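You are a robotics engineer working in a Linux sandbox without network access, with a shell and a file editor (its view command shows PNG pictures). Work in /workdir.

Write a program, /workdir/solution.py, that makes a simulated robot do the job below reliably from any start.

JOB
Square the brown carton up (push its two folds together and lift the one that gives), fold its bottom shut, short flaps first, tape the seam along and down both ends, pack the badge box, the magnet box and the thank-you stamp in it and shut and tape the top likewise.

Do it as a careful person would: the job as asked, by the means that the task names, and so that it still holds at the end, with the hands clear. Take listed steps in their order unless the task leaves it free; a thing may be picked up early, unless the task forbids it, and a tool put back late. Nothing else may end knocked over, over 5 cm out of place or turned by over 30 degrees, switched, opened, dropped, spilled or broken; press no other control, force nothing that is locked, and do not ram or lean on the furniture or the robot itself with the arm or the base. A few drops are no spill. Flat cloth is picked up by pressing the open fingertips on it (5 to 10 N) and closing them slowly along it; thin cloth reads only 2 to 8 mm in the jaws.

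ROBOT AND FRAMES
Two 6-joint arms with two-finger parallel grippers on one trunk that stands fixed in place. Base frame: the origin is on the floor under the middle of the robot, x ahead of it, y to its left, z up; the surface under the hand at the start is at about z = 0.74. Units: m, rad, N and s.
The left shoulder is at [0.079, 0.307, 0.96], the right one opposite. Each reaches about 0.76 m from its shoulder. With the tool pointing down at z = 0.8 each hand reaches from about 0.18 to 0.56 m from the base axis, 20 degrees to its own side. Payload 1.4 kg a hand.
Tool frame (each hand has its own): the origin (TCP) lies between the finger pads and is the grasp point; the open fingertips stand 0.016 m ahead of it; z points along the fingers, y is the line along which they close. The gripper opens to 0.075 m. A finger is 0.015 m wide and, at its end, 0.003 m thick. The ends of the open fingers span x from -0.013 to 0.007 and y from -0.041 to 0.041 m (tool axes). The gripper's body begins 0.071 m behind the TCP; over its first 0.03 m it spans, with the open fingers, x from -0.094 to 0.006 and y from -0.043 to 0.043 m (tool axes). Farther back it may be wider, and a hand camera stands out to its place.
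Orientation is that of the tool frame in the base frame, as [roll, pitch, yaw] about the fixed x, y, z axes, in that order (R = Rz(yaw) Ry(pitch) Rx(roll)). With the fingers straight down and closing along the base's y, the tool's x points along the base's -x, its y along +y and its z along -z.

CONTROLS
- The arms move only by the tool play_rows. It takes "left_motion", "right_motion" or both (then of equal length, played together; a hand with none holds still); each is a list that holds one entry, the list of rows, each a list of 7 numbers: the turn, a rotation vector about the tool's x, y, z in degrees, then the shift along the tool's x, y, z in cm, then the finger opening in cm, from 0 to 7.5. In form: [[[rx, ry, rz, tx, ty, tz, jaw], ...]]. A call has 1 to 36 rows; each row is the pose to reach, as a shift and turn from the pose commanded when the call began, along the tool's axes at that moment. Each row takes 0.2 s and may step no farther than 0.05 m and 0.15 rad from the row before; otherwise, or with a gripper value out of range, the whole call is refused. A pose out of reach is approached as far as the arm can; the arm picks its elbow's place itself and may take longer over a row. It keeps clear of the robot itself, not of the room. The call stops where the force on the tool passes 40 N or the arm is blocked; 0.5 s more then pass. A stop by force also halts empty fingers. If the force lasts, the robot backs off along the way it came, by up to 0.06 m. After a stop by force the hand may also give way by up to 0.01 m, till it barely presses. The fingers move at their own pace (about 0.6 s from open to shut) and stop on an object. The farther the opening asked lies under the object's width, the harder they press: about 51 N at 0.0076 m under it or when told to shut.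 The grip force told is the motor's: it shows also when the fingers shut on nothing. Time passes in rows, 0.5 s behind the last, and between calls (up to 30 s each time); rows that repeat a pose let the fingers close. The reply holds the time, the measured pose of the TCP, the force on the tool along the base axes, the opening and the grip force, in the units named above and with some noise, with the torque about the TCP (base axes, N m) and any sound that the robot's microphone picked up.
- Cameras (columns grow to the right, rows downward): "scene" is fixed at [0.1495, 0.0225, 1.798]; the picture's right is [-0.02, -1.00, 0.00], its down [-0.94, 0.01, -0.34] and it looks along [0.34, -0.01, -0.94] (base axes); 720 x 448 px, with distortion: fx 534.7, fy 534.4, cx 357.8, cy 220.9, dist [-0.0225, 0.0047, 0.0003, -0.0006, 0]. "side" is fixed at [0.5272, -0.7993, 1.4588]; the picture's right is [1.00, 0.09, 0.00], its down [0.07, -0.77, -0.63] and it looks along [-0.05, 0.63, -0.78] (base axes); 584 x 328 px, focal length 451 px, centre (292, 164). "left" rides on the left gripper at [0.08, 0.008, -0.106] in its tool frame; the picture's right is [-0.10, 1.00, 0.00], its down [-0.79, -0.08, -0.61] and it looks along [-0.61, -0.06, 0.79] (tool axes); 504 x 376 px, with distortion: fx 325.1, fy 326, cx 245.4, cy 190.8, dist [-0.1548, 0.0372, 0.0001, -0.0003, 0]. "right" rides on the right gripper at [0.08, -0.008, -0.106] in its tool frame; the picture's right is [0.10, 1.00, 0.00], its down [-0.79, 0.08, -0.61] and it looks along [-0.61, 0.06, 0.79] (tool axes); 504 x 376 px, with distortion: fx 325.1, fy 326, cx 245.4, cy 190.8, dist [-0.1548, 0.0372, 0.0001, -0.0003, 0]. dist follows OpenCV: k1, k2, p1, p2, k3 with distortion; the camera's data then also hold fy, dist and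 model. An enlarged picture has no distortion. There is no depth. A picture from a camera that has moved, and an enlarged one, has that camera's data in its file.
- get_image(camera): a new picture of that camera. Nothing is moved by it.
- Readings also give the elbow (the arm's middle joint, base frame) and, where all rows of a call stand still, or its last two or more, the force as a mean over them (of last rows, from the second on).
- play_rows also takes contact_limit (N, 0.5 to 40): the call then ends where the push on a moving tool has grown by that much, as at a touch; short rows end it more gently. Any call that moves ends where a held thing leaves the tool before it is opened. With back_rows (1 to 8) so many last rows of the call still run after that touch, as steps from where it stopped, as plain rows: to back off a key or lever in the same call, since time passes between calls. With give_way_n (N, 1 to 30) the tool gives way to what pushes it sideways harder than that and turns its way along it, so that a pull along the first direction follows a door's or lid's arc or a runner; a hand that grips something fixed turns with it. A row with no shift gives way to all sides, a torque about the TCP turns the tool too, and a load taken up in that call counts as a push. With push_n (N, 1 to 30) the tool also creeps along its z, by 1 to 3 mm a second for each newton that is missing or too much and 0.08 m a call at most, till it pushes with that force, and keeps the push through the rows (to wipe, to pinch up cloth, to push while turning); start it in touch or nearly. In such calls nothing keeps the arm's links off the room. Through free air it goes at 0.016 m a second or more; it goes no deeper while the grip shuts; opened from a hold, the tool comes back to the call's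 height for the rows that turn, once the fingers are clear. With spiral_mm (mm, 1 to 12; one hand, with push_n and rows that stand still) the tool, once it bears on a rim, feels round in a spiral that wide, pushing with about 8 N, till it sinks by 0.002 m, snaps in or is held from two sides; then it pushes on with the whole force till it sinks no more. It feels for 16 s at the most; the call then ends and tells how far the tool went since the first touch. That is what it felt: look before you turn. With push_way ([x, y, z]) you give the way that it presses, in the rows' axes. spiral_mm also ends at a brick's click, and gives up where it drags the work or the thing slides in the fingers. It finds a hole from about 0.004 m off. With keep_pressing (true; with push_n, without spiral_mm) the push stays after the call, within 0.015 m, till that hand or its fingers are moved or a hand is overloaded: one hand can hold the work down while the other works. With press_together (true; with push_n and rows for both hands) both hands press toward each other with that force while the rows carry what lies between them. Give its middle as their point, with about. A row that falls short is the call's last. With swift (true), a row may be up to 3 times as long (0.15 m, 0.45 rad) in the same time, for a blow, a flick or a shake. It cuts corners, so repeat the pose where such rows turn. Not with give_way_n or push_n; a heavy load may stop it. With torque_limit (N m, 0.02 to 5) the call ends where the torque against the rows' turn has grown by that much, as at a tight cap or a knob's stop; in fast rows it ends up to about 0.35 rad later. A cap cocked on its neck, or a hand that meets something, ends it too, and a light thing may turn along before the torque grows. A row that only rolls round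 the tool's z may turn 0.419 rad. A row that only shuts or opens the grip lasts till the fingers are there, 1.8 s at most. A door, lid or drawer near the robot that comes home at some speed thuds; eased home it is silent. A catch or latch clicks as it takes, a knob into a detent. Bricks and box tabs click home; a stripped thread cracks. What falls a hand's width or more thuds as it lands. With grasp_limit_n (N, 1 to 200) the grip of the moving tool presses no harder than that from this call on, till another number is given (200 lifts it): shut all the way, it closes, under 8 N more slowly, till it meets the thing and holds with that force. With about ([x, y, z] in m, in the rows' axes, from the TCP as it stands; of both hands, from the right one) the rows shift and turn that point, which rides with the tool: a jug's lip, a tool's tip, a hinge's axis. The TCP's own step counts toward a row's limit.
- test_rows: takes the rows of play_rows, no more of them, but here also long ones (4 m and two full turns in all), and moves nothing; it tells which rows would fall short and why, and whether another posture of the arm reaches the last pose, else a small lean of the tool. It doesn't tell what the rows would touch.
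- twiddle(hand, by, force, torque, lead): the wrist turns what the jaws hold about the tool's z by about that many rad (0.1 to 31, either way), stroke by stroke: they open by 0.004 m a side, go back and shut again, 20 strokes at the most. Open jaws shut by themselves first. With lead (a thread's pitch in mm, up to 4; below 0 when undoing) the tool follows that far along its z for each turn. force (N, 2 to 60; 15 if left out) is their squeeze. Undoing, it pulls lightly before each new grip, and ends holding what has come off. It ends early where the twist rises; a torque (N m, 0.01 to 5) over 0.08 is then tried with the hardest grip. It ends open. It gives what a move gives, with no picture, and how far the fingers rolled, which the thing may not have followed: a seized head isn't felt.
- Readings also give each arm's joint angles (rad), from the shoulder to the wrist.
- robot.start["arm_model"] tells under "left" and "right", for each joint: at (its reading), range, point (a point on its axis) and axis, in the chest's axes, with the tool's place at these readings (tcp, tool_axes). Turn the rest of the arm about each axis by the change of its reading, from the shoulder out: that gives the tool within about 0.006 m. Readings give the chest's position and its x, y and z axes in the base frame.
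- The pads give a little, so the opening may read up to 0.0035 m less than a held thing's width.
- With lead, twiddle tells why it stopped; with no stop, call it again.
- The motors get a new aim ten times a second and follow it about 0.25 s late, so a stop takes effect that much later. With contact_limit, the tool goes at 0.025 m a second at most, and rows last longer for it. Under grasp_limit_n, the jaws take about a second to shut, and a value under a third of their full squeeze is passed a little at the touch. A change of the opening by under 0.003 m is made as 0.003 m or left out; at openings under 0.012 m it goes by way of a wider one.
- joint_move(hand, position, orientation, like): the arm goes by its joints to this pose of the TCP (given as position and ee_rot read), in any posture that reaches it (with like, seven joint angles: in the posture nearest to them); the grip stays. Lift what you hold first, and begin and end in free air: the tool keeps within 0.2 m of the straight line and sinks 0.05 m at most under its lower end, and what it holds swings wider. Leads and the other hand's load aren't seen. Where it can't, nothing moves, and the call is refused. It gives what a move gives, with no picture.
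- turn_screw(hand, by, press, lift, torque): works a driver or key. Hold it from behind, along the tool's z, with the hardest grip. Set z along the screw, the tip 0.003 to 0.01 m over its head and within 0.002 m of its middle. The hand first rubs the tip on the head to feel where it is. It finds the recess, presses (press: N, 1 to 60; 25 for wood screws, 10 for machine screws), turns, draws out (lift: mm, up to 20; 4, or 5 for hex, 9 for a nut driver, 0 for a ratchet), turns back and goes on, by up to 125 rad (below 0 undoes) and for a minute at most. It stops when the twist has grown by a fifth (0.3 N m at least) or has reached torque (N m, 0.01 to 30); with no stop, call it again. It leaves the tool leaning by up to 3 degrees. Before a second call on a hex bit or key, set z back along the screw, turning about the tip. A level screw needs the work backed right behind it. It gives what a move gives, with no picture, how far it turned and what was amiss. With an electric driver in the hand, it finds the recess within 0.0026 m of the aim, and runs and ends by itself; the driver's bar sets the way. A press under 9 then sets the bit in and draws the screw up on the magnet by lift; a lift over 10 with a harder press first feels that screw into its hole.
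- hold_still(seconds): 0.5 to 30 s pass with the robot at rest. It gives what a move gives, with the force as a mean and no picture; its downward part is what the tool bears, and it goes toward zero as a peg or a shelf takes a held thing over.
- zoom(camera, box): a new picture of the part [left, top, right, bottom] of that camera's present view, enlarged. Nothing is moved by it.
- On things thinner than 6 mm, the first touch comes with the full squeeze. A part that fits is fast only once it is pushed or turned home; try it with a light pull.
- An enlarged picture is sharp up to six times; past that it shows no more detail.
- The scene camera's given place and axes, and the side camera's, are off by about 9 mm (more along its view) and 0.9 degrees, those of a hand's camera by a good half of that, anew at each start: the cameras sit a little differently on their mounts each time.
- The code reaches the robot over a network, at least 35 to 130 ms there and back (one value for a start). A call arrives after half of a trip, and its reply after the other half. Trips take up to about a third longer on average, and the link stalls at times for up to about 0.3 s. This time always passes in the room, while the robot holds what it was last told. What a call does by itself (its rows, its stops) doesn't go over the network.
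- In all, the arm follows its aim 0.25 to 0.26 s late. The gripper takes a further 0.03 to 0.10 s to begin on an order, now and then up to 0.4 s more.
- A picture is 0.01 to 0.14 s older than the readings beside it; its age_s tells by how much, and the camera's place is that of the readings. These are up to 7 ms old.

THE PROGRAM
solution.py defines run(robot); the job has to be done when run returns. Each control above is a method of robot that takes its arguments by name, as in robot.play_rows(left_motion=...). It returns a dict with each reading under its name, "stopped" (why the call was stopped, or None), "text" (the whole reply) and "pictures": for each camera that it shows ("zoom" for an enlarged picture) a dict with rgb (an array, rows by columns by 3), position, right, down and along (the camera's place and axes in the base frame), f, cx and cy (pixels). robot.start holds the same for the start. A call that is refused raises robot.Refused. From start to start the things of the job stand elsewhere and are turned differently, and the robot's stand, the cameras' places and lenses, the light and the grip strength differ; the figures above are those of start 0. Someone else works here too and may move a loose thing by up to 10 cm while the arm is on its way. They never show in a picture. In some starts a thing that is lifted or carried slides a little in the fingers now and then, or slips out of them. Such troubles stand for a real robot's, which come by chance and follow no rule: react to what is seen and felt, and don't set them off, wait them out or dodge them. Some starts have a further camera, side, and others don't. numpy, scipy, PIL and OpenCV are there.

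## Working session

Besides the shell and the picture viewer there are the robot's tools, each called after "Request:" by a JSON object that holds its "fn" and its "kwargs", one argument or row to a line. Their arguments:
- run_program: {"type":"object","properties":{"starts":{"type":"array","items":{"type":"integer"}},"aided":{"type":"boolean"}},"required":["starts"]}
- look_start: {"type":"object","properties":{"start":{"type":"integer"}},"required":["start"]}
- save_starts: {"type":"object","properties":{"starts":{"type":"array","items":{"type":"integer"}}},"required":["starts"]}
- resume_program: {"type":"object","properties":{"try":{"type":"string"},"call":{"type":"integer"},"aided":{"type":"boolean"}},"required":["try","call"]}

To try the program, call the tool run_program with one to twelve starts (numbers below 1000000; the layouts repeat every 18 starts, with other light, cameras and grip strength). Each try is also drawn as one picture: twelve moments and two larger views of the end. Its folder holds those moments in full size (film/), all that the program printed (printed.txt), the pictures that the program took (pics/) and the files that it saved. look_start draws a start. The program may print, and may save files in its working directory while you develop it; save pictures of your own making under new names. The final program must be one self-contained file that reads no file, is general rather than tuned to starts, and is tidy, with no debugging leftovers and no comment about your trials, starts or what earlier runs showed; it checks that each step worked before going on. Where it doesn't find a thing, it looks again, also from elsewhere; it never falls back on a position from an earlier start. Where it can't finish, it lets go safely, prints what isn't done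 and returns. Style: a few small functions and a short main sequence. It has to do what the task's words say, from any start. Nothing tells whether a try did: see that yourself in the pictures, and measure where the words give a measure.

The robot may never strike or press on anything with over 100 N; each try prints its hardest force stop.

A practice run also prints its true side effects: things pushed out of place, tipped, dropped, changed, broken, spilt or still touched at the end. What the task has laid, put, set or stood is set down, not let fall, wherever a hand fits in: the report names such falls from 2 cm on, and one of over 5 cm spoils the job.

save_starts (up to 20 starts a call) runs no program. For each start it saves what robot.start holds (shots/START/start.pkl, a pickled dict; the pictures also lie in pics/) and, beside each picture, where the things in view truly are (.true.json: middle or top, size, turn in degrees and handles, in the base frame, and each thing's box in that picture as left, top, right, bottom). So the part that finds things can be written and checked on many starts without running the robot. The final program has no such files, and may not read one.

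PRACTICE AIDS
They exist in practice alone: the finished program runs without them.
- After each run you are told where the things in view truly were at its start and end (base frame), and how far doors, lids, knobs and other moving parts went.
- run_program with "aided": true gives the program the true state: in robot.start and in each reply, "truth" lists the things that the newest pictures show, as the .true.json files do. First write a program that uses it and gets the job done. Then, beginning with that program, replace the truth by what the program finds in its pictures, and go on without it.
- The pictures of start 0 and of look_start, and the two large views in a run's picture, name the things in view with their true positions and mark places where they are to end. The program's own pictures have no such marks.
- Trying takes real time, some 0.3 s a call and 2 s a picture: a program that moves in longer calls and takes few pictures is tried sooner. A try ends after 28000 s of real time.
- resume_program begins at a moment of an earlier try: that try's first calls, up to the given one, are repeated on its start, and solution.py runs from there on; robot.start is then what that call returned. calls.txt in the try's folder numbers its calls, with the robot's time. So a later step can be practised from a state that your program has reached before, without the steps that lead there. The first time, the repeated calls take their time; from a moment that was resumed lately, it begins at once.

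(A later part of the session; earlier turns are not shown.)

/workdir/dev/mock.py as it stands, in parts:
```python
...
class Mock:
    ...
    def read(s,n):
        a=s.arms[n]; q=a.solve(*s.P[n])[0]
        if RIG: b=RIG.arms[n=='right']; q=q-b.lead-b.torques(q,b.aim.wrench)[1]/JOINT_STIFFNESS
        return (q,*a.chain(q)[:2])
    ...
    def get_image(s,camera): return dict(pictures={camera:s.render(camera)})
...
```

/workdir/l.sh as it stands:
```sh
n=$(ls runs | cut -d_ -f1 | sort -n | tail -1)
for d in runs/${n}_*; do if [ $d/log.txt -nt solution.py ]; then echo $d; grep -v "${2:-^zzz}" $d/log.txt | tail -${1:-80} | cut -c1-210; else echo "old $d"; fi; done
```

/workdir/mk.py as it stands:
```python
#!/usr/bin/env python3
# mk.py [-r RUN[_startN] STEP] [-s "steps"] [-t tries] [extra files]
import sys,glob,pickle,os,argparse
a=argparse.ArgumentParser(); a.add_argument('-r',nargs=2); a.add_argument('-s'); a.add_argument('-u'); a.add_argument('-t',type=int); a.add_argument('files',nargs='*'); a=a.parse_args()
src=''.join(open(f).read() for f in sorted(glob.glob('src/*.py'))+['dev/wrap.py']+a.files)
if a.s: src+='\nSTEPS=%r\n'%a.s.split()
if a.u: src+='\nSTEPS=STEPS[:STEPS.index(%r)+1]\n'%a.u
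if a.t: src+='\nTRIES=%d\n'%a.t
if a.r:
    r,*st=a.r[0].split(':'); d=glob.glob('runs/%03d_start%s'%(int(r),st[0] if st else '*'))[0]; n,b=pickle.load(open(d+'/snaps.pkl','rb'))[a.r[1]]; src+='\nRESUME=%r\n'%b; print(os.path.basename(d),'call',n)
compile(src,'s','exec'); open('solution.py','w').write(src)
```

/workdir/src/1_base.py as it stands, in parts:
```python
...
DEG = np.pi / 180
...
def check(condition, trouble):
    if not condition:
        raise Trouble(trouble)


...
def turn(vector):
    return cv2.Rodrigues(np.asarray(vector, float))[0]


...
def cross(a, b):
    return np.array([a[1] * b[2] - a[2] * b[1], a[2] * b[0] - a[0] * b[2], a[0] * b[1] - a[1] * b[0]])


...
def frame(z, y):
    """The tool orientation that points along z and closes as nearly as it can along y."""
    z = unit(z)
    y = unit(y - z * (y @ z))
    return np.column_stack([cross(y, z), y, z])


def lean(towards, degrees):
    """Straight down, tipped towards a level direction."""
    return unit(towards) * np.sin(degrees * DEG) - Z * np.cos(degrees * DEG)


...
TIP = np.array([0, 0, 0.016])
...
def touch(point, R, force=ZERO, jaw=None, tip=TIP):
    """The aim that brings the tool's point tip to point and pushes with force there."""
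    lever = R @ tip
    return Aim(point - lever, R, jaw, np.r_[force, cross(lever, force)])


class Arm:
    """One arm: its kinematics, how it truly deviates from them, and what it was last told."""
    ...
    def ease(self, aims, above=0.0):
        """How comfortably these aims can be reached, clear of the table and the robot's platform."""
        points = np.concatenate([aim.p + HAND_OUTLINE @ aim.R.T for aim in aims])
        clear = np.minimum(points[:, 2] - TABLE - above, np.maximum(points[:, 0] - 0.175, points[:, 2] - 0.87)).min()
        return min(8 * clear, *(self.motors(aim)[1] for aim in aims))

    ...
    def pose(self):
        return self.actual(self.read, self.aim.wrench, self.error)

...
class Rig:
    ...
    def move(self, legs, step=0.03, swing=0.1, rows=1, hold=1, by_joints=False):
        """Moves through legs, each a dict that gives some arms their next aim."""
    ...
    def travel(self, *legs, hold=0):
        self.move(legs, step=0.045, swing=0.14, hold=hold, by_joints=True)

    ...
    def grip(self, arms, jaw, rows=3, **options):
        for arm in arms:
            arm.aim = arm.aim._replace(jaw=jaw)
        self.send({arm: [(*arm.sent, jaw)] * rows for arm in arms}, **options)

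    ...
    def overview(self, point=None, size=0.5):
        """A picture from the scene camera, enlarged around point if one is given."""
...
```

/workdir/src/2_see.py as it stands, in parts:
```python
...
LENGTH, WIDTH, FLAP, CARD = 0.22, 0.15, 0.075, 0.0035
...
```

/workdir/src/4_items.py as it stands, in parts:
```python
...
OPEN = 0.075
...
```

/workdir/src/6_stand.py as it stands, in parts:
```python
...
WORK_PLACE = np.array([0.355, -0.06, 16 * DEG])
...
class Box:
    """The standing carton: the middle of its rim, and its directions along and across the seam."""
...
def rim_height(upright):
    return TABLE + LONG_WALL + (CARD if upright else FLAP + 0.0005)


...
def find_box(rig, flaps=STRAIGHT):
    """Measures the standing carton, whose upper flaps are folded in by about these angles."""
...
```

```bash
cd /workdir; cat > src/7_fold.py <<'E'


# ---- folding the flaps

def fold_short_flaps(rig):
    """Bends both short flaps in and pinches them against their walls, so that they stay down."""
    box = bring_to_work_place(rig)

    def hands(inward, height, torque=0.0, jaw=0.055):
        """The inner fingertips, so far in from the short walls and above the rim."""
        tip, leg = np.interp(height, [-0.026, 0.055, 0.095], [24, 35, 47]), {}
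        for arm in rig.arms:
            out, side = arm.side * box.u, arm.side * box.v
            point = box.c + (0.1375 - inward) * out + (height - 0.003) * Z + (0.008 - 0.15 * height) * side
            push = -torque / (inward ** 2 + height ** 2) * (height * out + inward * Z)
            leg[arm] = touch(point, frame(lean(-side, tip), cross(Z, -side) * -1), push, jaw)
        return leg

    path = [hands(-0.003, 0.055), hands(0.02, 0.052, 0.24), hands(0.035, 0.04, 0.33), hands(0.04, 0.02, 0.33),
            hands(0.04, 0, 0.33), hands(0.036, -0.026, 0.33), hands(0.044, -0.026, 0.17)]
    note('ease', [[round(float(arm.ease([leg[arm]])), 2) for leg in [hands(-0.025, 0.095), hands(-0.025, 0.055)] + path] for arm in rig.arms])  #dev
    rig.travel(hands(-0.025, 0.095))
    rig.move([hands(-0.025, 0.055)])
    rig.move(path, step=0.01)
    note('in', rig.overview() and box_line())  #dev
    rig.grip(rig.arms, 0.017, rows=5)
    note('squeezed', rig.overview() and box_line())  #dev
    rig.grip(rig.arms, 0.055)
    rig.move([hands(0.036, 0.03), hands(0.02, 0.095)], hold=0)


def fold_long_flaps(rig):
    """Creases both long flaps by pressing them flat, each with the two fingertips of an open hand."""
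    box = find_box(rig, np.radians([95, 95, 0, 0]))

    def hands(angle, radius=0.058, off=0.0, up=0.0):
        torque, leg = np.interp(angle, [0, 25, 90], [0, 0.3, 0.45]), {}
        for arm in rig.arms:
            side = arm.side * box.v
            flap = Z * np.cos(angle * DEG) - side * np.sin(angle * DEG)
            normal = cross(cross(Z, -side) * -1, flap) * -1
            normal = side * np.cos(angle * DEG) + Z * np.sin(angle * DEG)
            point = box.c + WIDTH / 2 * side + radius * flap + (0.005 + off) * normal + up * Z
            leg[arm] = touch(point, frame(lean(-side, LEAN), cross(Z, -side) * ROLL), -torque / radius * normal, OPEN, TIP - 0.003 * X)
        return leg

    path = [hands(0), hands(15), hands(30), hands(45), hands(60, 0.055), hands(75, 0.052), hands(90, 0.05)]
    note('ease', [[round(float(arm.ease([leg[arm]])), 2) for leg in [hands(0, off=0.03, up=0.04), hands(0, off=0.02)] + path] for arm in rig.arms])  #dev
    rig.travel(hands(0, off=0.03, up=0.04))
    rig.move([hands(0, off=0.02)], hold=0)
    for part in (path[:3], path[3:5], path[5:]):  #dev
        rig.move(part, step=0.01)  #dev
        note('long', rig.overview() and box_line())  #dev
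    rig.move([hands(60, off=0.003), hands(20, off=0.02, up=0.02)], hold=0)
LEAN, ROLL = 50, 1
E
cat > /tmp/a.py <<'E'
exec(open('dev/off2.py').read())
def note(*a): 
    if a[0]=='ease': print(*a[1:])
class R:
    left,right=arms=Arm('left',1),Arm('right',-1)
    def __getattr__(s,k): return lambda *a,**k:None
for up in (0,1):
    bring_to_work_place=find_box=lambda *a:Box(WORK_PLACE,rim_height(up))
    box_line=lambda:0
    print('short'); fold_short_flaps(R())
    for LEAN in (40,50,60):
        for ROLL in (1,-1): print(LEAN,ROLL,end=' '); fold_long_flaps(R())
print(frame(lean(-Y,30),cross(Z,-Y)*-1)[:,0])
E
python3 /tmp/a.py
```

```text
short
[[-0.36, -0.3, -0.33, -0.37, -0.38, -0.39, -0.38, -0.37, -0.38], [0.31, 0.41, 0.44, 0.43, 0.43, 0.42, 0.41, 0.39, 0.39]]
40 1 [[0.72, 0.88, 0.9, 0.91, 0.94, 0.97, 1.01, 1.01, 0.92], [-0.09, 0.1, 0.15, 0.2, 0.25, 0.32, 0.39, 0.45, 0.5]]
40 -1 [[-0.39, -0.41, -0.46, -0.5, -0.53, -0.55, -0.57, -0.57, -0.57], [-0.04, 0.14, 0.19, 0.23, 0.29, 0.35, 0.42, 0.48, 0.53]]
50 1 [[0.94, 0.87, 0.91, 0.94, 0.98, 1.01, 1.02, 0.91, 0.89], [-0.17, 0.03, 0.1, 0.16, 0.23, 0.31, 0.39, 0.46, 0.51]]
50 -1 [[-0.42, -0.45, -0.5, -0.54, -0.57, -0.6, -0.61, -0.62, -0.62], [-0.1, 0.08, 0.15, 0.21, 0.27, 0.35, 0.43, 0.49, 0.54]]
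60 1 [[0.87, 0.76, 0.8, 0.83, 0.86, 0.87, 0.85, 0.83, 0.8], [-0.29, -0.09, -0.0, 0.07, 0.17, 0.26, 0.35, 0.41, 0.41]]
60 -1 [[-0.5, -0.53, -0.58, -0.62, -0.65, -0.67, -0.68, -0.69, -0.69], [-0.18, -0.01, 0.07, 0.14, 0.22, 0.31, 0.4, 0.46, 0.51]]
short
[[-0.36, -0.3, -0.33, -0.37, -0.38, -0.39, -0.38, -0.37, -0.38], [0.46, 0.35, 0.35, 0.43, 0.43, 0.42, 0.41, 0.39, 0.39]]
40 1 [[0.85, 0.75, 0.79, 0.83, 0.86, 0.89, 0.9, 0.91, 0.92], [0.2, 0.35, 0.43, 0.47, 0.53, 0.59, 0.61, 0.63, 0.63]]
40 -1 [[-0.39, -0.41, -0.46, -0.5, -0.53, -0.55, -0.57, -0.57, -0.57], [0.23, 0.4, 0.45, 0.49, 0.55, 0.62, 0.6, 0.58, 0.58]]
50 1 [[0.82, 0.73, 0.77, 0.81, 0.84, 0.87, 0.88, 0.86, 0.84], [0.12, 0.21, 0.3, 0.36, 0.42, 0.48, 0.52, 0.53, 0.54]]
50 -1 [[-0.42, -0.45, -0.5, -0.54, -0.57, -0.6, -0.61, -0.62, -0.62], [0.16, 0.33, 0.4, 0.46, 0.53, 0.6, 0.68, 0.68, 0.67]]
60 1 [[0.64, 0.56, 0.61, 0.65, 0.68, 0.7, 0.7, 0.7, 0.65], [-0.02, 0.02, 0.12, 0.19, 0.27, 0.34, 0.39, 0.41, 0.41]]
60 -1 [[-0.5, -0.53, -0.58, -0.62, -0.65, -0.67, -0.68, -0.69, -0.69], [0.06, 0.22, 0.31, 0.38, 0.46, 0.52, 0.52, 0.52, 0.52]]
[ 0.    -0.866  0.5  ]
```

```bash
cd /workdir; python3 - <<'E'
s=open('src/7_fold.py').read()
s=s.replace("frame(lean(-side, tip), cross(Z, -side) * -1)","frame(lean(-side, tip), cross(side, Z))")
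s=s.replace("            normal = cross(cross(Z, -side) * -1, flap) * -1\n","")
s=s.replace("frame(lean(-side, LEAN), cross(Z, -side) * ROLL), -torque / radius * normal, OPEN, TIP - 0.003 * X)","frame(lean(-side, 40 + angle / 5), cross(side, Z)), -torque / radius * normal, OPEN,\n                             TIP - 0.007 * X)")
s=s.replace("LEAN, ROLL = 50, 1\n","")
open('src/7_fold.py','w').write(s)
E
cat > /tmp/t.py <<'E'
def peek(rig):
    find_box(rig,np.radians([95,95,45,45]))
    try: rig.robot.get_image(camera='side')
    except Exception: pass
E
./mk.py -r 61 end -s "fold_short_flaps fold_long_flaps peek" -t 1 /tmp/t.py
```

```text
061_start5 call 189
```

Request:
{"fn": "resume_program", "kwargs": {
  "try": "061_start5",
  "call": 189,
  "aided": true
}}

```text
start 5: the program ran to its end; ended at 342 s after 23 calls; force stops 0; side effects: none; picture: runs/062_start5/film.png
truly, at the start (base frame, m): badge box middle [0.568, 0.063, 0.755], turned -179.0 degrees; brown carton inside top [0.39, -0.209, 0.818], turned -117.0 degrees; magnet box middle [0.428, 0.013, 0.757], turned 23.0 degrees; thank-you stamp middle [0.595, -0.097, 0.752], turned -149.0 degrees; brown carton back wall middle [0.362, -0.363, 0.751], turned to 178.0 degrees (shut 90.0, open 0.0); brown carton back bottom flap middle [0.283, -0.323, 0.751], turned to 0.0 degrees (shut 90.0, open 0.0); brown carton right wall middle [0.346, -0.395, 0.744], turned to 2.0 degrees (shut 90.0, open 0.0); brown carton right bottom flap middle [0.27, -0.356, 0.744], turned to -0.0 degrees (shut 90.0, open 0.0); brown carton back top flap middle [0.441, -0.403, 0.751], turned to 0.0 degrees (shut 90.0, open 0.0); brown carton right top flap middle [0.421, -0.433, 0.744], turned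 to -0.0 degrees (shut 90.0, open 0.0); brown carton front bottom flap middle [0.35, -0.189, 0.742], turned to 0.0 degrees (shut 90.0, open 0.0); brown carton left wall middle [0.446, -0.198, 0.748], turned to 2.0 degrees (shut 90.0, open 0.0); brown carton left bottom flap middle [0.37, -0.16, 0.748], turned to 0.0 degrees (shut 90.0, open 0.0); brown carton front top flap middle [0.509, -0.27, 0.742], turned to 0.0 degrees (shut 90.0, open 0.0); brown carton left top flap middle [0.521, -0.237, 0.748], turned to 0.0 degrees (shut 90.0, open 0.0); teal tape gun middle [0.556, -0.662, 0.769], turned 19.0 degrees
truly, at the end (base frame, m): brown carton middle [0.351, 0.009, 0.866], turned -160.0 degrees; badge box middle [0.388, 0.323, 0.755], turned 180.0 degrees; brown carton inside top [0.378, -0.063, 0.911], turned -160.0 degrees; magnet box middle [0.283, 0.323, 0.757], turned 12.0 degrees; thank-you stamp middle [0.487, 0.32, 0.752], turned -179.0 degrees; brown carton back bottom flap middle [0.397, -0.136, 0.955], turned to 1.7 degrees (shut 90.0, open 0.0); brown carton right bottom flap middle [0.306, -0.091, 0.912], turned to 92.2 degrees (shut 90.0, open 0.0); brown carton back wall middle [0.398, -0.137, 0.866], turned to 92.6 degrees (shut 90.0, open 0.0); brown carton right wall middle [0.27, -0.102, 0.866], turned to 87.4 degrees (shut 90.0, open 0.0); brown carton front bottom flap middle [0.352, 0.008, 0.955], turned to 1.4 degrees (shut 90.0, open 0.0); brown carton back top flap middle [0.397, -0.135, 0.778], turned to 3.3 degrees (shut 90.0, open 0.0); brown carton right top flap middle [0.269, -0.102, 0.782], turned to 0.0 degrees (shut 90.0, open 0.0); brown carton left bottom flap middle [0.443, -0.037, 0.911], turned to 93.4 degrees (shut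 90.0, open 0.0); brown carton left wall middle [0.48, -0.026, 0.866], turned to 87.4 degrees (shut 90.0, open 0.0)
truly, parts that move: brown carton back wall turns from 90 (shut) to 0 (open) degrees: 178 at the start, 89.9 to 178 on the way, 92.6 at the end; brown carton back bottom flap turns from 90 (shut) to 0 (open) degrees: 0 at the start, -22.9 to 13.8 on the way, 1.7 at the end; brown carton right wall turns from 90 (shut) to 0 (open) degrees: 2 at the start, 2 to 90.1 on the way, 87.4 at the end; brown carton right bottom flap turns from 90 (shut) to 0 (open) degrees: -0 at the start, -0 to 160.1 on the way, 92.2 at the end; brown carton back top flap turns from 90 (shut) to 0 (open) degrees: 0 at the start, -0.4 to 16.1 on the way, 3.3 at the end; brown carton right top flap turns from 90 (shut) to 0 (open) degrees: -0 at the start, -0 to -0 on the way, 0 at the end; brown carton front bottom flap turns from 90 (shut) to 0 (open) degrees: 0 at the start, 0 to 8.9 on the way, 1.4 at the end; brown carton left wall turns from 90 (shut) to 0 (open) degrees: 2 at the start, 2 to 90.1 on the way, 87.4 at the end
```

```bash
cd /workdir; ./l.sh 400 " pic "
```

```text
runs/062_start5
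== fold_short_flaps #189 304s C[357 -61 866] el-90 az16 W88 B0/0/0/-5 T0/0/1/0
  box [356 -64] [16 88 0 0 0 2 -5] 0.74 0.96 true C[357 -61 866] el-90 az16 W88 B0/0/0/-5 T0/0/1/0
  ease [[0.56, 0.17, 0.45, 0.59, 0.63, 0.65, 0.65, 0.65, 0.67], [0.32, 0.42, 0.43, 0.44, 0.47, 0.53, 0.59, 0.67, 0.67]]
#191 308s fold_short_flaps |l[512 -25 1004] e[-2 -1 -4]1d F[-3 1 -1] g55 |r[198 -102 1010] e[-1 0 1]0d F[3 0 1] g55 C[357 -61 866] el-90 az16 W88 B0/0/0/-5 T0/0/1/0
#192 310s fold_short_flaps |l[512 -19 969] e[0 0 0]1d F[-5 3 -2] g55 |r[199 -109 966] e[-1 0 -3]1d F[1 0 1] g55 C[357 -61 866] el-90 az16 W88 B0/0/0/-5 T0/0/1/0
#193 314s fold_short_flaps |l[443 -20 878] e[1 6 -9]2d F[3 -3 3] g55 |r[261 -105 881] e[-8 -3 -7]2d F[-2 0 1] g55 C[351 -62 866] el-90 az23 W86 B139/135/0/-5 T0/0/0/0
  in C[351 -62 866] el-90 az23 W86 B139/135/0/-5 T0/0/0/0
#195 316s fold_short_flaps |l[446 -19 877] e[4 7 -10]2d F[3 -1 1] g17 |r[257 -107 881] e[-11 -6 -7]3d F[-4 -1 2] g18 C[352 -62 866] el-90 az24 W84 B161/160/0/-5 T0/0/0/1
  squeezed C[352 -62 866] el-90 az24 W84 B161/160/0/-5 T0/0/0/1
#197 318s fold_short_flaps |l[446 -19 877] e[3 7 -10]2d F[2 -2 1] g55 |r[257 -106 881] e[-11 -5 -6]3d F[1 0 0] g55 C[353 -62 866] el-90 az24 W86 B140/140/0/-5 T0/0/0/1
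#198 320s fold_short_flaps |l[470 -35 1001] e[0 1 -7]2d F[4 -2 2] g55 |r[244 -90 1007] e[3 0 -1]1d F[-1 1 -1] g55 C[361 -60 866] el-90 az22 W87 B100/100/0/-5 T0/0/0/1
== fold_long_flaps #198 320s C[361 -60 866] el-90 az22 W87 B100/100/0/-5 T0/0/0/1
#199 324s rest C[361 -60 866] el-90 az22 W87 B100/100/0/-5 T0/0/0/1
  box [360 -63] [22 87 -1 95 95 1 -5] 0.8 0.93 true C[361 -60 866] el-90 az22 W87 B100/100/0/-5 T0/0/0/1
  ease [[0.83, 0.99, 1.01, 0.96, 0.86, 0.88, 0.9, 0.84, 0.79], [-0.26, -0.05, -0.0, 0.02, 0.07, 0.12, 0.18, 0.22, 0.22]]
#201 328s fold_long_flaps |l[315 45 1007] e[-1 0 -3]1d F[0 0 2] g75 |r[468 -161 1006] e[61 8 -4]15d F[-5 0 -2] g75 C[361 -60 866] el-90 az22 W87 B100/100/0/-5 T0/0/0/1
#202 329s fold_long_flaps |l[316 39 963] e[-3 3 -6]2d F[0 1 2] g75 |r[414 -158 962] e[14 2 -8]2d F[3 0 1] g75 C[361 -60 866] el-90 az22 W87 B100/100/0/-5 T0/0/0/1
#203 331s fold_long_flaps |l[323 10 939] e[-15 20 -24]8d F[-1 7 4] g75 |r[384 -128 954] e[4 -13 -10]3d F[5 -7 2] g75 C[360 -62 866] el-90 az22 W87 B99/99/9/14 T0/0/0/1
  long C[360 -62 866] el-90 az22 W87 B99/99/9/14 T0/0/0/1
#205 333s fold_long_flaps |l[314 4 910] e[-31 34 -30]13d F[-4 15 16] g75 |r[393 -136 913] e[20 -40 -28]12d F[5 -14 4] g75 C[362 -65 866] el-90 az22 W87 B99/97/6/5 T0/0/-3/2
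  long C[362 -65 866] el-90 az22 W87 B99/97/6/5 T0/0/-3/2
#207 335s fold_long_flaps |l[319 -13 901] e[-28 22 -14]11d F[-6 18 24] g75 |r[401 -152 908] e[28 -60 -4]15d F[8 -18 22] g74 C[369 -81 864] el-90 az22 W87 B99/97/1/3 T0/0/-16/16
  long C[369 -81 864] el-90 az22 W87 B99/97/1/3 T0/0/-17/16
#209 337s fold_long_flaps |l[328 11 991] e[-1 -4 -3]0d F[-2 0 -2] g75 |r[426 -130 987] e[33 10 -7]9d F[-3 -1 -2] g75 C[377 -57 940] el-86 az22 W87 B96/95/2/4 T0/0/-4/3
== peek #209 337s C[377 -57 940] el-86 az22 W87 B96/95/2/4 T0/0/-4/3
#210 341s rest C[371 -63 866] el-90 az22 W87 B93/92/1/2 T0/0/-4/3
  box [370 -65] [20 88 -3 95 95 45 53] 0.6 0.95 true C[371 -63 866] el-90 az22 W87 B93/92/1/2 T0/0/-4/3
== end #212 341s C[371 -63 866] el-90 az22 W87 B93/92/1/2 T0/0/-4/3
```

```bash
cd /workdir; python3 - <<'E'
s=open('src/7_fold.py').read()
s=s.replace("(0.008 - 0.15 * height) * side","0.002 * side")
a=s.index("def fold_long_flaps")
s=s[:a]+'''def fold_long_flaps(rig):
    """Creases both long flaps by pressing them flat, each with the two fingertips of an open hand."""
    box = bring_to_work_place(rig, np.radians([95, 95, 0, 0]))

    def normal(arm, angle):
        return arm.side * box.v * np.cos(angle * DEG) + Z * np.sin(angle * DEG)

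    def hands(angle, torque=0.0, off=0.0):
        radius, leg = np.interp(angle, [30, 90], [0.062, 0.052]), {}
        for arm in rig.arms:
            side, out = arm.side * box.v, normal(arm, angle)
            point = box.c + WIDTH / 2 * side + radius * normal(arm, angle + 90) + (0.005 + off) * out
            pitch = turn(np.interp(angle, [0, 60], [-8 * DEG, 0]) * box.v * (arm is rig.right))
            leg[arm] = touch(point, pitch @ frame(lean(-side, 36 + angle / 4), cross(side, Z)), -torque / radius * out,
                             OPEN, TIP - 0.007 * X)
        return leg

    rig.travel({arm: aim._replace(p=aim.p + 0.05 * Z) for arm, aim in hands(0, off=0.025).items()})
    rig.move([hands(0, off=0.02), hands(0)], step=0.02, hold=0)
    torque = 0.45
    for start, angle in zip((0, 22, 45, 68), (22, 45, 68, 90)):
        rig.move([hands((start + angle) / 2, torque * min(1, (start + angle) / 44)), hands(angle, torque)], step=0.008)
        for _ in range(4):
            lag = np.mean([(arm.pose()[0] - arm.aim.p) @ normal(arm, angle) for arm in rig.arms])
            note('long', angle, round(torque, 2), round(lag * 1000), rig.overview() and box_line())  #dev
            torque = np.clip(torque + 12 * lag, 0.2, 0.9)
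            if lag < 0.007:
                break
            rig.move([hands(angle, torque)], rows=2)
        check(lag < 0.012, 'the long flaps do not fold')
    rig.move([hands(70, 0.2), hands(45, off=0.003), hands(25, off=0.02)], step=0.02, hold=0)
'''
open('src/7_fold.py','w').write(s)
E
./mk.py -r 61 end -s "fold_short_flaps fold_long_flaps peek" -t 1 /tmp/t.py
```

```text
061_start5 call 189
```

Request:
{"fn": "resume_program", "kwargs": {
  "try": "061_start5",
  "call": 189,
  "aided": true
}}

```text
start 5: the program ran to its end; ended at 360 s after 37 calls; force stops 0; side effects: none; picture: runs/063_start5/film.png
truly, at the start (base frame, m): badge box middle [0.568, 0.063, 0.755], turned -179.0 degrees; brown carton inside top [0.39, -0.209, 0.818], turned -117.0 degrees; magnet box middle [0.428, 0.013, 0.757], turned 23.0 degrees; thank-you stamp middle [0.595, -0.097, 0.752], turned -149.0 degrees; brown carton back wall middle [0.362, -0.363, 0.751], turned to 178.0 degrees (shut 90.0, open 0.0); brown carton back bottom flap middle [0.283, -0.323, 0.751], turned to 0.0 degrees (shut 90.0, open 0.0); brown carton right wall middle [0.346, -0.395, 0.744], turned to 2.0 degrees (shut 90.0, open 0.0); brown carton right bottom flap middle [0.27, -0.356, 0.744], turned to -0.0 degrees (shut 90.0, open 0.0); brown carton back top flap middle [0.441, -0.403, 0.751], turned to 0.0 degrees (shut 90.0, open 0.0); brown carton right top flap middle [0.421, -0.433, 0.744], turned to -0.0 degrees (shut 90.0, open 0.0); brown carton front bottom flap middle [0.35, -0.189, 0.742], turned to 0.0 degrees (shut 90.0, open 0.0); brown carton left wall middle [0.446, -0.198, 0.748], turned to 2.0 degrees (shut 90.0, open 0.0); brown carton left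 bottom flap middle [0.37, -0.16, 0.748], turned to 0.0 degrees (shut 90.0, open 0.0); brown carton front top flap middle [0.509, -0.27, 0.742], turned to 0.0 degrees (shut 90.0, open 0.0); brown carton left top flap middle [0.521, -0.237, 0.748], turned to 0.0 degrees (shut 90.0, open 0.0); teal tape gun middle [0.556, -0.662, 0.769], turned 19.0 degrees
truly, at the end (base frame, m): brown carton middle [0.362, -0.036, 0.866], turned -162.0 degrees; badge box middle [0.388, 0.323, 0.755], turned 180.0 degrees; brown carton inside top [0.385, -0.109, 0.911], turned -162.0 degrees; magnet box middle [0.283, 0.323, 0.757], turned 12.0 degrees; thank-you stamp middle [0.487, 0.32, 0.752], turned -179.0 degrees; brown carton back bottom flap middle [0.394, -0.158, 0.943], turned to 47.1 degrees (shut 90.0, open 0.0); brown carton right bottom flap middle [0.313, -0.134, 0.913], turned to 89.7 degrees (shut 90.0, open 0.0); brown carton back wall middle [0.403, -0.184, 0.866], turned to 92.6 degrees (shut 90.0, open 0.0); brown carton right wall middle [0.276, -0.145, 0.866], turned to 87.4 degrees (shut 90.0, open 0.0); brown carton back top flap middle [0.402, -0.183, 0.778], turned to 1.9 degrees (shut 90.0, open 0.0); brown carton right top flap middle [0.276, -0.144, 0.782], turned to 0.0 degrees (shut 90.0, open 0.0); brown carton front bottom flap middle [0.362, -0.037, 0.955], turned to 1.2 degrees (shut 90.0, open 0.0); brown carton left bottom flap middle [0.452, -0.086, 0.913], turned to 90.0 degrees (shut 90.0, open 0.0); brown carton left wall middle [0.489, -0.076, 0.866], turned to 87.4 degrees (shut 90.0, open 0.0)
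truly, parts that move: brown carton back wall turns from 90 (shut) to 0 (open) degrees: 178 at the start, 88 to 178 on the way, 92.6 at the end; brown carton back bottom flap turns from 90 (shut) to 0 (open) degrees: 0 at the start, -9.3 to 90.3 on the way, 47.1 at the end; brown carton right wall turns from 90 (shut) to 0 (open) degrees: 2 at the start, 2 to 92 on the way, 87.4 at the end; brown carton right bottom flap turns from 90 (shut) to 0 (open) degrees: -0 at the start, -0 to 159.4 on the way, 89.7 at the end; brown carton back top flap turns from 90 (shut) to 0 (open) degrees: 0 at the start, 0 to 5 on the way, 1.9 at the end; brown carton right top flap turns from 90 (shut) to 0 (open) degrees: -0 at the start, -0 to -0 on the way, 0 at the end; brown carton front bottom flap turns from 90 (shut) to 0 (open) degrees: 0 at the start, -1.3 to 14.3 on the way, 1.2 at the end; brown carton left wall turns from 90 (shut) to 0 (open) degrees: 2 at the start, 2 to 92 on the way, 87.4 at the end
```

```bash
cd /workdir; ./l.sh 400 " pic \|short_fl"
```

```text
runs/063_start5
  box [356 -64] [16 88 0 0 0 2 -5] 0.77 0.97 true C[357 -61 866] el-90 az16 W88 B0/0/0/-5 T0/0/1/0
  ease [[0.65, 0.2, 0.47, 0.59, 0.63, 0.64, 0.64, 0.62, 0.64], [0.27, 0.42, 0.42, 0.43, 0.47, 0.54, 0.6, 0.68, 0.68]]
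  in C[353 -61 866] el-90 az20 W92 B139/133/-1/-6 T0/0/0/1
  squeezed C[354 -62 866] el-90 az20 W89 B163/159/-1/-5 T0/0/0/1
== fold_long_flaps #198 320s C[357 -62 866] el-90 az20 W89 B90/88/-1/-5 T0/0/0/1
#199 323s rest C[357 -62 866] el-90 az20 W89 B90/88/-1/-5 T0/0/0/1
  box [356 -65] [20 89 0 95 95 0 -6] 0.67 0.96 true C[357 -62 866] el-90 az20 W89 B90/88/-1/-5 T0/0/0/1
#201 326s bring_to_work_place |r[388 -139 1026] e[-1 0 -3]0d F[-3 -1 -2] g50 C[357 -62 866] el-90 az20 W89 B90/88/-1/-5 T0/0/0/1
#202 328s bring_to_work_place |r[388 -139 957] e[0 0 -2]1d F[3 0 2] g50 C[357 -62 866] el-90 az20 W89 B90/88/-1/-5 T0/0/0/1
#203 330s bring_to_work_place |r[389 -138 958] e[0 0 -2]0d F[3 0 1] g3 C[358 -64 866] el-90 az20 W89 B90/88/-1/-6 T0/0/0/1
#204 331s bring_to_work_place |r[392 -144 977] e[1 -1 -3]1d F[-1 0 -3] g2 C[358 -64 890] el-88 az20 W89 B90/88/-1/-9 T0/0/0/1
  hang C[355 -65 889] el-88 az20 W89 B90/88/-1/-9 T0/0/0/1
#206 332s set_down |r[384 -144 976] e[0 -3 -5]1d F[3 0 1] g2 C[355 -63 888] el-88 az16 W88 B90/88/-1/-9 T0/0/0/1
#207 335s set_down |r[379 -131 959] e[-3 1 -1]1d F[-2 -1 -1] g2 C[353 -58 867] el-89 az16 W90 B90/88/-1/-2 T0/0/0/1
#208 336s set_down |r[382 -131 959] e[0 1 -1]1d F[-4 -2 -2] g2 C[355 -59 867] el-89 az16 W90 B90/88/-1/-2 T0/0/0/1
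#209 338s set_down |r[384 -135 959] e[2 -2 -1]1d F[-1 -1 -1] g30 C[355 -60 866] el-90 az16 W90 B90/88/-1/-5 T0/0/0/1
#210 339s set_down |r[390 -132 1014] e[7 0 4]2d F[-3 -2 -2] g30 C[355 -60 866] el-90 az16 W90 B90/88/-1/-5 T0/0/0/1
#211 341s rest C[355 -60 866] el-90 az16 W90 B90/88/-1/-5 T0/0/0/1
  box [354 -63] [16 90 0 95 95 0 -6] 0.67 0.94 true C[355 -60 866] el-90 az16 W90 B90/88/-1/-5 T0/0/0/1
#213 345s fold_long_flaps |l[325 46 1020] e[2 2 -4]1d F[-2 2 -2] g75 |r[385 -171 1021] e[0 -2 -3]1d F[-2 -1 -2] g75 C[355 -60 866] el-90 az16 W90 B90/88/-1/-5 T0/0/0/1
#214 347s fold_long_flaps |l[330 23 969] e[0 4 -6]1d F[-2 4 -1] g75 |r[377 -145 972] e[-1 0 -3]1d F[2 0 0] g75 C[355 -58 866] el-90 az16 W90 B90/88/1/-5 T0/0/0/1
#215 349s fold_long_flaps |l[331 8 959] e[-6 11 -12]4d F[-2 7 3] g75 |r[370 -125 966] e[-1 -2 -5]1d F[0 -7 0] g75 C[357 -61 866] el-90 az16 W90 B90/88/14/17 T0/0/0/1
  long 22 0.45 3 C[357 -61 866] el-90 az16 W90 B90/88/14/17 T0/0/0/1
#217 350s fold_long_flaps |l[317 10 917] e[-24 31 -38]12d F[-2 9 5] g75 |r[365 -111 947] e[-1 -8 -10]3d F[2 -8 6] g75 C[358 -65 866] el-90 az16 W90 B90/88/7/45 T0/0/0/4
  long 45 0.49 -1 C[358 -65 866] el-90 az16 W90 B90/88/7/46 T0/0/0/4
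#219 352s fold_long_flaps |l[326 -14 899] e[-19 20 -36]10d F[0 3 3] g75 |r[362 -93 923] e[-1 -2 -13]2d F[0 0 6] g75 C[367 -88 866] el-90 az18 W87 B90/90/4/90 T0/0/-1/5
  long 68 0.47 -18 C[367 -88 866] el-90 az18 W87 B90/90/4/90 T0/0/-1/5
#221 354s fold_long_flaps |l[328 -14 875] e[-18 22 -39]10d F[-1 1 1] g75 |r[361 -87 919] e[-1 2 4]1d F[-3 -2 8] g75 C[368 -89 866] el-90 az18 W87 B90/90/3/90 T0/0/0/4
  long 90 0.26 -18 C[368 -89 866] el-90 az18 W87 B90/90/3/90 T0/0/0/4
#223 356s fold_long_flaps |l[335 5 979] e[2 -6 1]1d F[0 0 -3] g75 |r[377 -132 978] e[2 4 -1]1d F[0 0 -1] g75 C[378 -109 866] el-90 az18 W87 B90/90/1/47 T0/0/0/2
== peek #223 356s C[378 -109 866] el-90 az18 W87 B90/90/1/47 T0/0/0/2
#224 360s rest C[378 -109 866] el-90 az18 W87 B90/90/1/47 T0/0/0/2
  box [377 -111] [18 88 0 95 95 45 47] 0.84 0.94 true C[378 -109 866] el-90 az18 W87 B90/90/1/47 T0/0/0/2
== end #226 360s C[378 -109 866] el-90 az18 W87 B90/90/1/47 T0/0/0/2
```

```bash
cd /workdir; python3 - <<'E'
s=open('src/7_fold.py').read()
s=s.replace("""    rig.grip(rig.arms, 0.017, rows=5)
    note('squeezed', rig.overview() and box_line())  #dev
    rig.grip(rig.arms, 0.055)
""","""    for jaw in (0.013, 0.055) * 2:
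        rig.grip(rig.arms, jaw, rows=4)
        note('squeezed', rig.overview() and box_line())  #dev
""")
s=s.replace("    note('ease', [[round(float(arm.ease([leg[arm]])), 2) for leg in [hands(-0.025, 0.095), hands(-0.025, 0.055)] + path] for arm in rig.arms])  #dev\n","")
a=s.index("def fold_long_flaps")
s=s[:a]+'''def crease_long_flap(rig, box, arm, other):
    """Presses a long flap flat with one hand, while the other, open, backs the opposite wall."""
    side = arm.side * box.v

    def normal(angle):
        return side * np.cos(angle * DEG) + Z * np.sin(angle * DEG)

    def hands(angle, torque=0.0, off=0.0, up=0.0):
        radius = 0.056
        push = -torque / radius * normal(angle)
        point = box.c + WIDTH / 2 * side + radius * normal(angle + 90) + (0.005 + off) * normal(angle) + up * Z
        brace = box.c - (WIDTH / 2 + CARD + off) * side + (up - 0.01) * Z
        return {arm: touch(point, frame(lean(-side, 18) + 0.3 * box.u, cross(side, Z)), push, 0, TIP - 0.009 * X),
                other: touch(brace, frame(lean(side, 50), cross(Z, side)), -(push @ side) * side, OPEN, TIP - 0.009 * X)}

    note('ease', [[round(float(a.ease([leg[a]])), 2) for leg in [hands(0, 0, 0.03, 0.04), hands(0), hands(45, 0.5), hands(90, 0.5)]] for a in rig.arms])  #dev
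    rig.travel(hands(0, 0, 0.035, 0.04))
    rig.move([hands(0, 0, 0.025), hands(0, 0, 0.008)], step=0.02, hold=0)
    torque = 0.45
    for start, angle in zip((0, 22, 45, 68), (22, 45, 68, 90)):
        rig.move([hands((start + angle) / 2, torque * min(1, (start + angle) / 44)), hands(angle, torque)], step=0.008)
        for _ in range(4):
            lag = (arm.pose()[0] - arm.aim.p - other.pose()[0] + other.aim.p) @ side * np.cos(angle * DEG) \\
                + (arm.pose()[0] - arm.aim.p)[2] * np.sin(angle * DEG)
            note('long', angle, round(torque, 2), round(lag * 1000), rig.overview() and box_line())  #dev
            torque = np.clip(torque + 7 * lag, 0.25, 0.9)
            if lag < 0.009:
                break
            rig.move([hands(angle, torque)], rows=2)
        check(lag < 0.015, 'a long flap does not fold')
    rig.move([hands(70, 0.2, 0.002), hands(45, 0, 0.006), hands(25, 0, 0.025)], step=0.02, hold=0)


def fold_long_flaps(rig):
    box = bring_to_work_place(rig, np.radians([95, 95, 0, 0]))
    crease_long_flap(rig, box, rig.left, rig.right)
    box = find_box(rig, np.radians([95, 95, 45, 0]))
    crease_long_flap(rig, box, rig.right, rig.left)
'''
open('src/7_fold.py','w').write(s)
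E
./mk.py -r 61 end -s "fold_short_flaps fold_long_flaps peek" -t 1 /tmp/t.py
```

```text
061_start5 call 189
```

Request:
{"fn": "resume_program", "kwargs": {
  "try": "061_start5",
  "call": 189,
  "aided": true
}}

```text
start 5: the program ran to its end; ended at 383 s after 55 calls; force stops 0; side effects: none; picture: runs/064_start5/film.png
truly, at the start (base frame, m): badge box middle [0.568, 0.063, 0.755], turned -179.0 degrees; brown carton inside top [0.39, -0.209, 0.818], turned -117.0 degrees; magnet box middle [0.428, 0.013, 0.757], turned 23.0 degrees; thank-you stamp middle [0.595, -0.097, 0.752], turned -149.0 degrees; brown carton back wall middle [0.362, -0.363, 0.751], turned to 178.0 degrees (shut 90.0, open 0.0); brown carton back bottom flap middle [0.283, -0.323, 0.751], turned to 0.0 degrees (shut 90.0, open 0.0); brown carton right wall middle [0.346, -0.395, 0.744], turned to 2.0 degrees (shut 90.0, open 0.0); brown carton right bottom flap middle [0.27, -0.356, 0.744], turned to -0.0 degrees (shut 90.0, open 0.0); brown carton back top flap middle [0.441, -0.403, 0.751], turned to 0.0 degrees (shut 90.0, open 0.0); brown carton right top flap middle [0.421, -0.433, 0.744], turned to -0.0 degrees (shut 90.0, open 0.0); brown carton front bottom flap middle [0.35, -0.189, 0.742], turned to 0.0 degrees (shut 90.0, open 0.0); brown carton left wall middle [0.446, -0.198, 0.748], turned to 2.0 degrees (shut 90.0, open 0.0); brown carton left bottom flap middle [0.37, -0.16, 0.748], turned to 0.0 degrees (shut 90.0, open 0.0); brown carton front top flap middle [0.509, -0.27, 0.742], turned to 0.0 degrees (shut 90.0, open 0.0); brown carton left top flap middle [0.521, -0.237, 0.748], turned to 0.0 degrees (shut 90.0, open 0.0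); teal tape gun middle [0.556, -0.662, 0.769], turned 19.0 degrees
truly, at the end (base frame, m): brown carton middle [0.345, 0.011, 0.866], turned -163.0 degrees; badge box middle [0.388, 0.323, 0.755], turned 180.0 degrees; brown carton inside top [0.367, -0.062, 0.911], turned -163.0 degrees; magnet box middle [0.283, 0.323, 0.757], turned 12.0 degrees; thank-you stamp middle [0.487, 0.32, 0.752], turned -179.0 degrees; brown carton back bottom flap middle [0.379, -0.127, 0.954], turned to 17.4 degrees (shut 90.0, open 0.0); brown carton back wall middle [0.382, -0.138, 0.866], turned to 92.6 degrees (shut 90.0, open 0.0); brown carton right bottom flap middle [0.293, -0.086, 0.909], turned to 95.7 degrees (shut 90.0, open 0.0); brown carton right wall middle [0.256, -0.096, 0.866], turned to 87.4 degrees (shut 90.0, open 0.0); brown carton back top flap middle [0.383, -0.139, 0.778], turned to -1.2 degrees (shut 90.0, open 0.0); brown carton front bottom flap middle [0.353, -0.015, 0.944], turned to 46.2 degrees (shut 90.0, open 0.0); brown carton right top flap middle [0.256, -0.095, 0.782], turned to 0.0 degrees (shut 90.0, open 0.0); brown carton left bottom flap middle [0.434, -0.041, 0.909], turned to 96.5 degrees (shut 90.0, open 0.0); brown carton left wall middle [0.471, -0.032, 0.866], turned to 87.4 degrees (shut 90.0, open 0.0)
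truly, parts that move: brown carton back wall turns from 90 (shut) to 0 (open) degrees: 178 at the start, 89.5 to 178 on the way, 92.6 at the end; brown carton back bottom flap turns from 90 (shut) to 0 (open) degrees: 0 at the start, -9.3 to 38.6 on the way, 17.4 at the end; brown carton right wall turns from 90 (shut) to 0 (open) degrees: 2 at the start, 2 to 90.5 on the way, 87.4 at the end; brown carton right bottom flap turns from 90 (shut) to 0 (open) degrees: -0 at the start, -0 to 166.3 on the way, 95.7 at the end; brown carton back top flap turns from 90 (shut) to 0 (open) degrees: 0 at the start, -4.1 to 1.4 on the way, -1.2 at the end; brown carton right top flap turns from 90 (shut) to 0 (open) degrees: -0 at the start, -0 to -0 on the way, 0 at the end; brown carton front bottom flap turns from 90 (shut) to 0 (open) degrees: 0 at the start, -0.3 to 90.5 on the way, 46.2 at the end; brown carton left wall turns from 90 (shut) to 0 (open) degrees: 2 at the start, 2 to 90.5 on the way, 87.4 at the end
```

```bash
cd /workdir; ./l.sh 400 " pic \|short_fl\|bring_\|set_down" | sed 's/\(F\[[^]]*\] g[0-9]*\) C\[.*/\1/'
```

```text
runs/064_start5
  box [356 -64] [16 88 0 0 0 2 -5] 0.77 0.97 true C[357 -61 866] el-90 az16 W88 B0/0/0/-5 T0/0/1/0
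  in C[352 -61 866] el-90 az20 W90 B139/134/0/-5 T0/0/0/1
  squeezed C[353 -62 866] el-90 az21 W87 B169/166/0/-4 T0/0/0/1
  squeezed C[352 -62 866] el-90 az21 W88 B145/135/0/-5 T0/0/0/1
  squeezed C[354 -62 866] el-90 az21 W88 B167/166/0/-4 T0/0/0/1
  squeezed C[353 -62 866] el-90 az21 W88 B144/136/0/-5 T0/0/0/1
== fold_long_flaps #203 324s C[356 -62 866] el-90 az20 W88 B97/96/0/-5 T0/0/0/1
#204 327s rest C[356 -62 866] el-90 az20 W88 B97/96/0/-5 T0/0/0/1
  box [355 -65] [20 88 -1 95 95 1 -6] 0.68 0.9 true C[356 -62 866] el-90 az20 W88 B97/96/0/-5 T0/0/0/1
  hang C[354 -65 889] el-88 az20 W88 B97/96/0/-9 T0/0/0/1
#216 345s rest C[356 -60 866] el-90 az16 W89 B97/96/0/-5 T0/0/0/1
  box [355 -63] [16 89 0 95 95 1 -6] 0.73 0.94 true C[356 -60 866] el-90 az16 W89 B97/96/0/-5 T0/0/0/1
  ease [[0.51, 0.65, 0.65, 0.76], [0.08, 0.27, 0.27, 0.27]]
#218 349s crease_long_flap |l[318 54 1004] e[-2 -2 -5]1d F[-2 2 -2] g0 |r[387 -179 937] e[-1 -2 -2]1d F[-2 0 -2] g75
#219 351s crease_long_flap |l[324 36 964] e[-4 5 -5]2d F[-1 2 -1] g0 |r[377 -152 895] e[-3 0 -5]1d F[3 -1 -1] g75
#220 353s crease_long_flap |l[336 1 963] e[0 -1 -4]1d F[-4 10 1] g0 |r[375 -141 898] e[-4 3 -1]1d F[4 -6 0] g75
  long 22 0.45 -6 C[358 -61 866] el-90 az16 W87 B97/96/23/-5 T0/0/0/0
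#222 355s crease_long_flap |l[342 -10 952] e[0 7 -5]2d F[-3 8 4] g0 |r[375 -141 898] e[-3 3 -2]1d F[2 -6 -1] g75
  long 45 0.41 -1 C[358 -61 866] el-90 az16 W87 B97/96/42/-5 T0/0/0/0
#224 356s crease_long_flap |l[345 -24 933] e[-1 6 -7]2d F[-1 4 6] g0 |r[375 -142 898] e[-3 2 -2]1d F[1 -2 -1] g75
  long 68 0.4 -5 C[358 -61 866] el-90 az16 W87 B97/96/71/-5 T0/0/0/0
#226 358s crease_long_flap |l[345 -27 920] e[-2 9 1]2d F[0 1 11] g0 |r[376 -144 898] e[-2 0 -2]1d F[3 -1 0] g75
  long 90 0.37 1 C[358 -61 866] el-90 az16 W87 B97/96/90/-5 T0/0/0/0
#228 360s crease_long_flap |l[332 19 977] e[1 -2 0]0d F[0 -3 1] g0 |r[386 -167 900] e[0 1 0]0d F[-3 2 0] g75
#229 365s rest C[358 -62 866] el-90 az16 W87 B97/96/46/-5 T0/0/0/0
  box [357 -65] [16 87 -1 95 95 44 -5] 0.86 0.98 true C[358 -62 866] el-90 az16 W87 B97/96/46/-5 T0/0/0/0
  ease [[0.81, 0.78, 0.78, 0.78], [0.37, 0.56, 0.64, 0.8]]
#231 368s crease_long_flap |l[320 54 934] e[-4 5 -5]2d F[0 1 1] g75 |r[389 -185 1005] e[-2 -1 -5]2d F[-2 -1 -2] g0
#232 370s crease_long_flap |l[326 27 892] e[-6 3 -7]2d F[-2 2 1] g75 |r[382 -159 968] e[-2 -1 -1]1d F[2 1 0] g0
#233 372s crease_long_flap |l[334 16 897] e[0 0 -3]0d F[-3 8 0] g75 |r[372 -127 963] e[-3 3 -4]1d F[2 -7 3] g0
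  long 22 0.45 -5 C[359 -65 866] el-90 az16 W87 B97/96/46/22 T0/0/-1/0
#235 374s crease_long_flap |l[333 16 896] e[-1 0 -3]0d F[-3 8 0] g75 |r[368 -128 949] e[-2 -16 -7]4d F[2 -7 6] g0
  long 45 0.42 6 C[359 -65 866] el-90 az16 W87 B97/96/46/29 T0/0/0/0
#237 375s crease_long_flap |l[329 21 892] e[-5 5 -7]2d F[-4 8 0] g75 |r[367 -130 931] e[0 -31 -8]8d F[2 -9 8] g0
  long 68 0.46 6 C[357 -59 866] el-90 az16 W87 B97/96/46/34 T0/0/4/-1
#239 377s crease_long_flap |l[326 26 886] e[-8 10 -12]4d F[-2 3 1] g75 |r[367 -131 919] e[2 -37 1]9d F[0 -7 19] g0
  long 90 0.5 1 C[356 -54 866] el-90 az16 W87 B97/96/46/39 T0/0/7/-4
#241 379s crease_long_flap |l[322 44 894] e[-5 4 -6]2d F[2 -1 0] g75 |r[381 -150 976] e[0 -1 -1]1d F[0 0 -2] g0
== peek #241 379s C[359 -62 866] el-90 az17 W87 B96/96/46/17 T0/0/1/-1
#242 383s rest C[359 -62 866] el-90 az17 W87 B96/96/46/17 T0/0/1/-1
  box [359 -65] [16 88 0 95 95 44 46] 0.83 0.97 true C[359 -62 866] el-90 az17 W87 B96/96/46/17 T0/0/1/-1
== end #244 383s C[359 -62 866] el-90 az17 W87 B96/96/46/17 T0/0/1/-1
```

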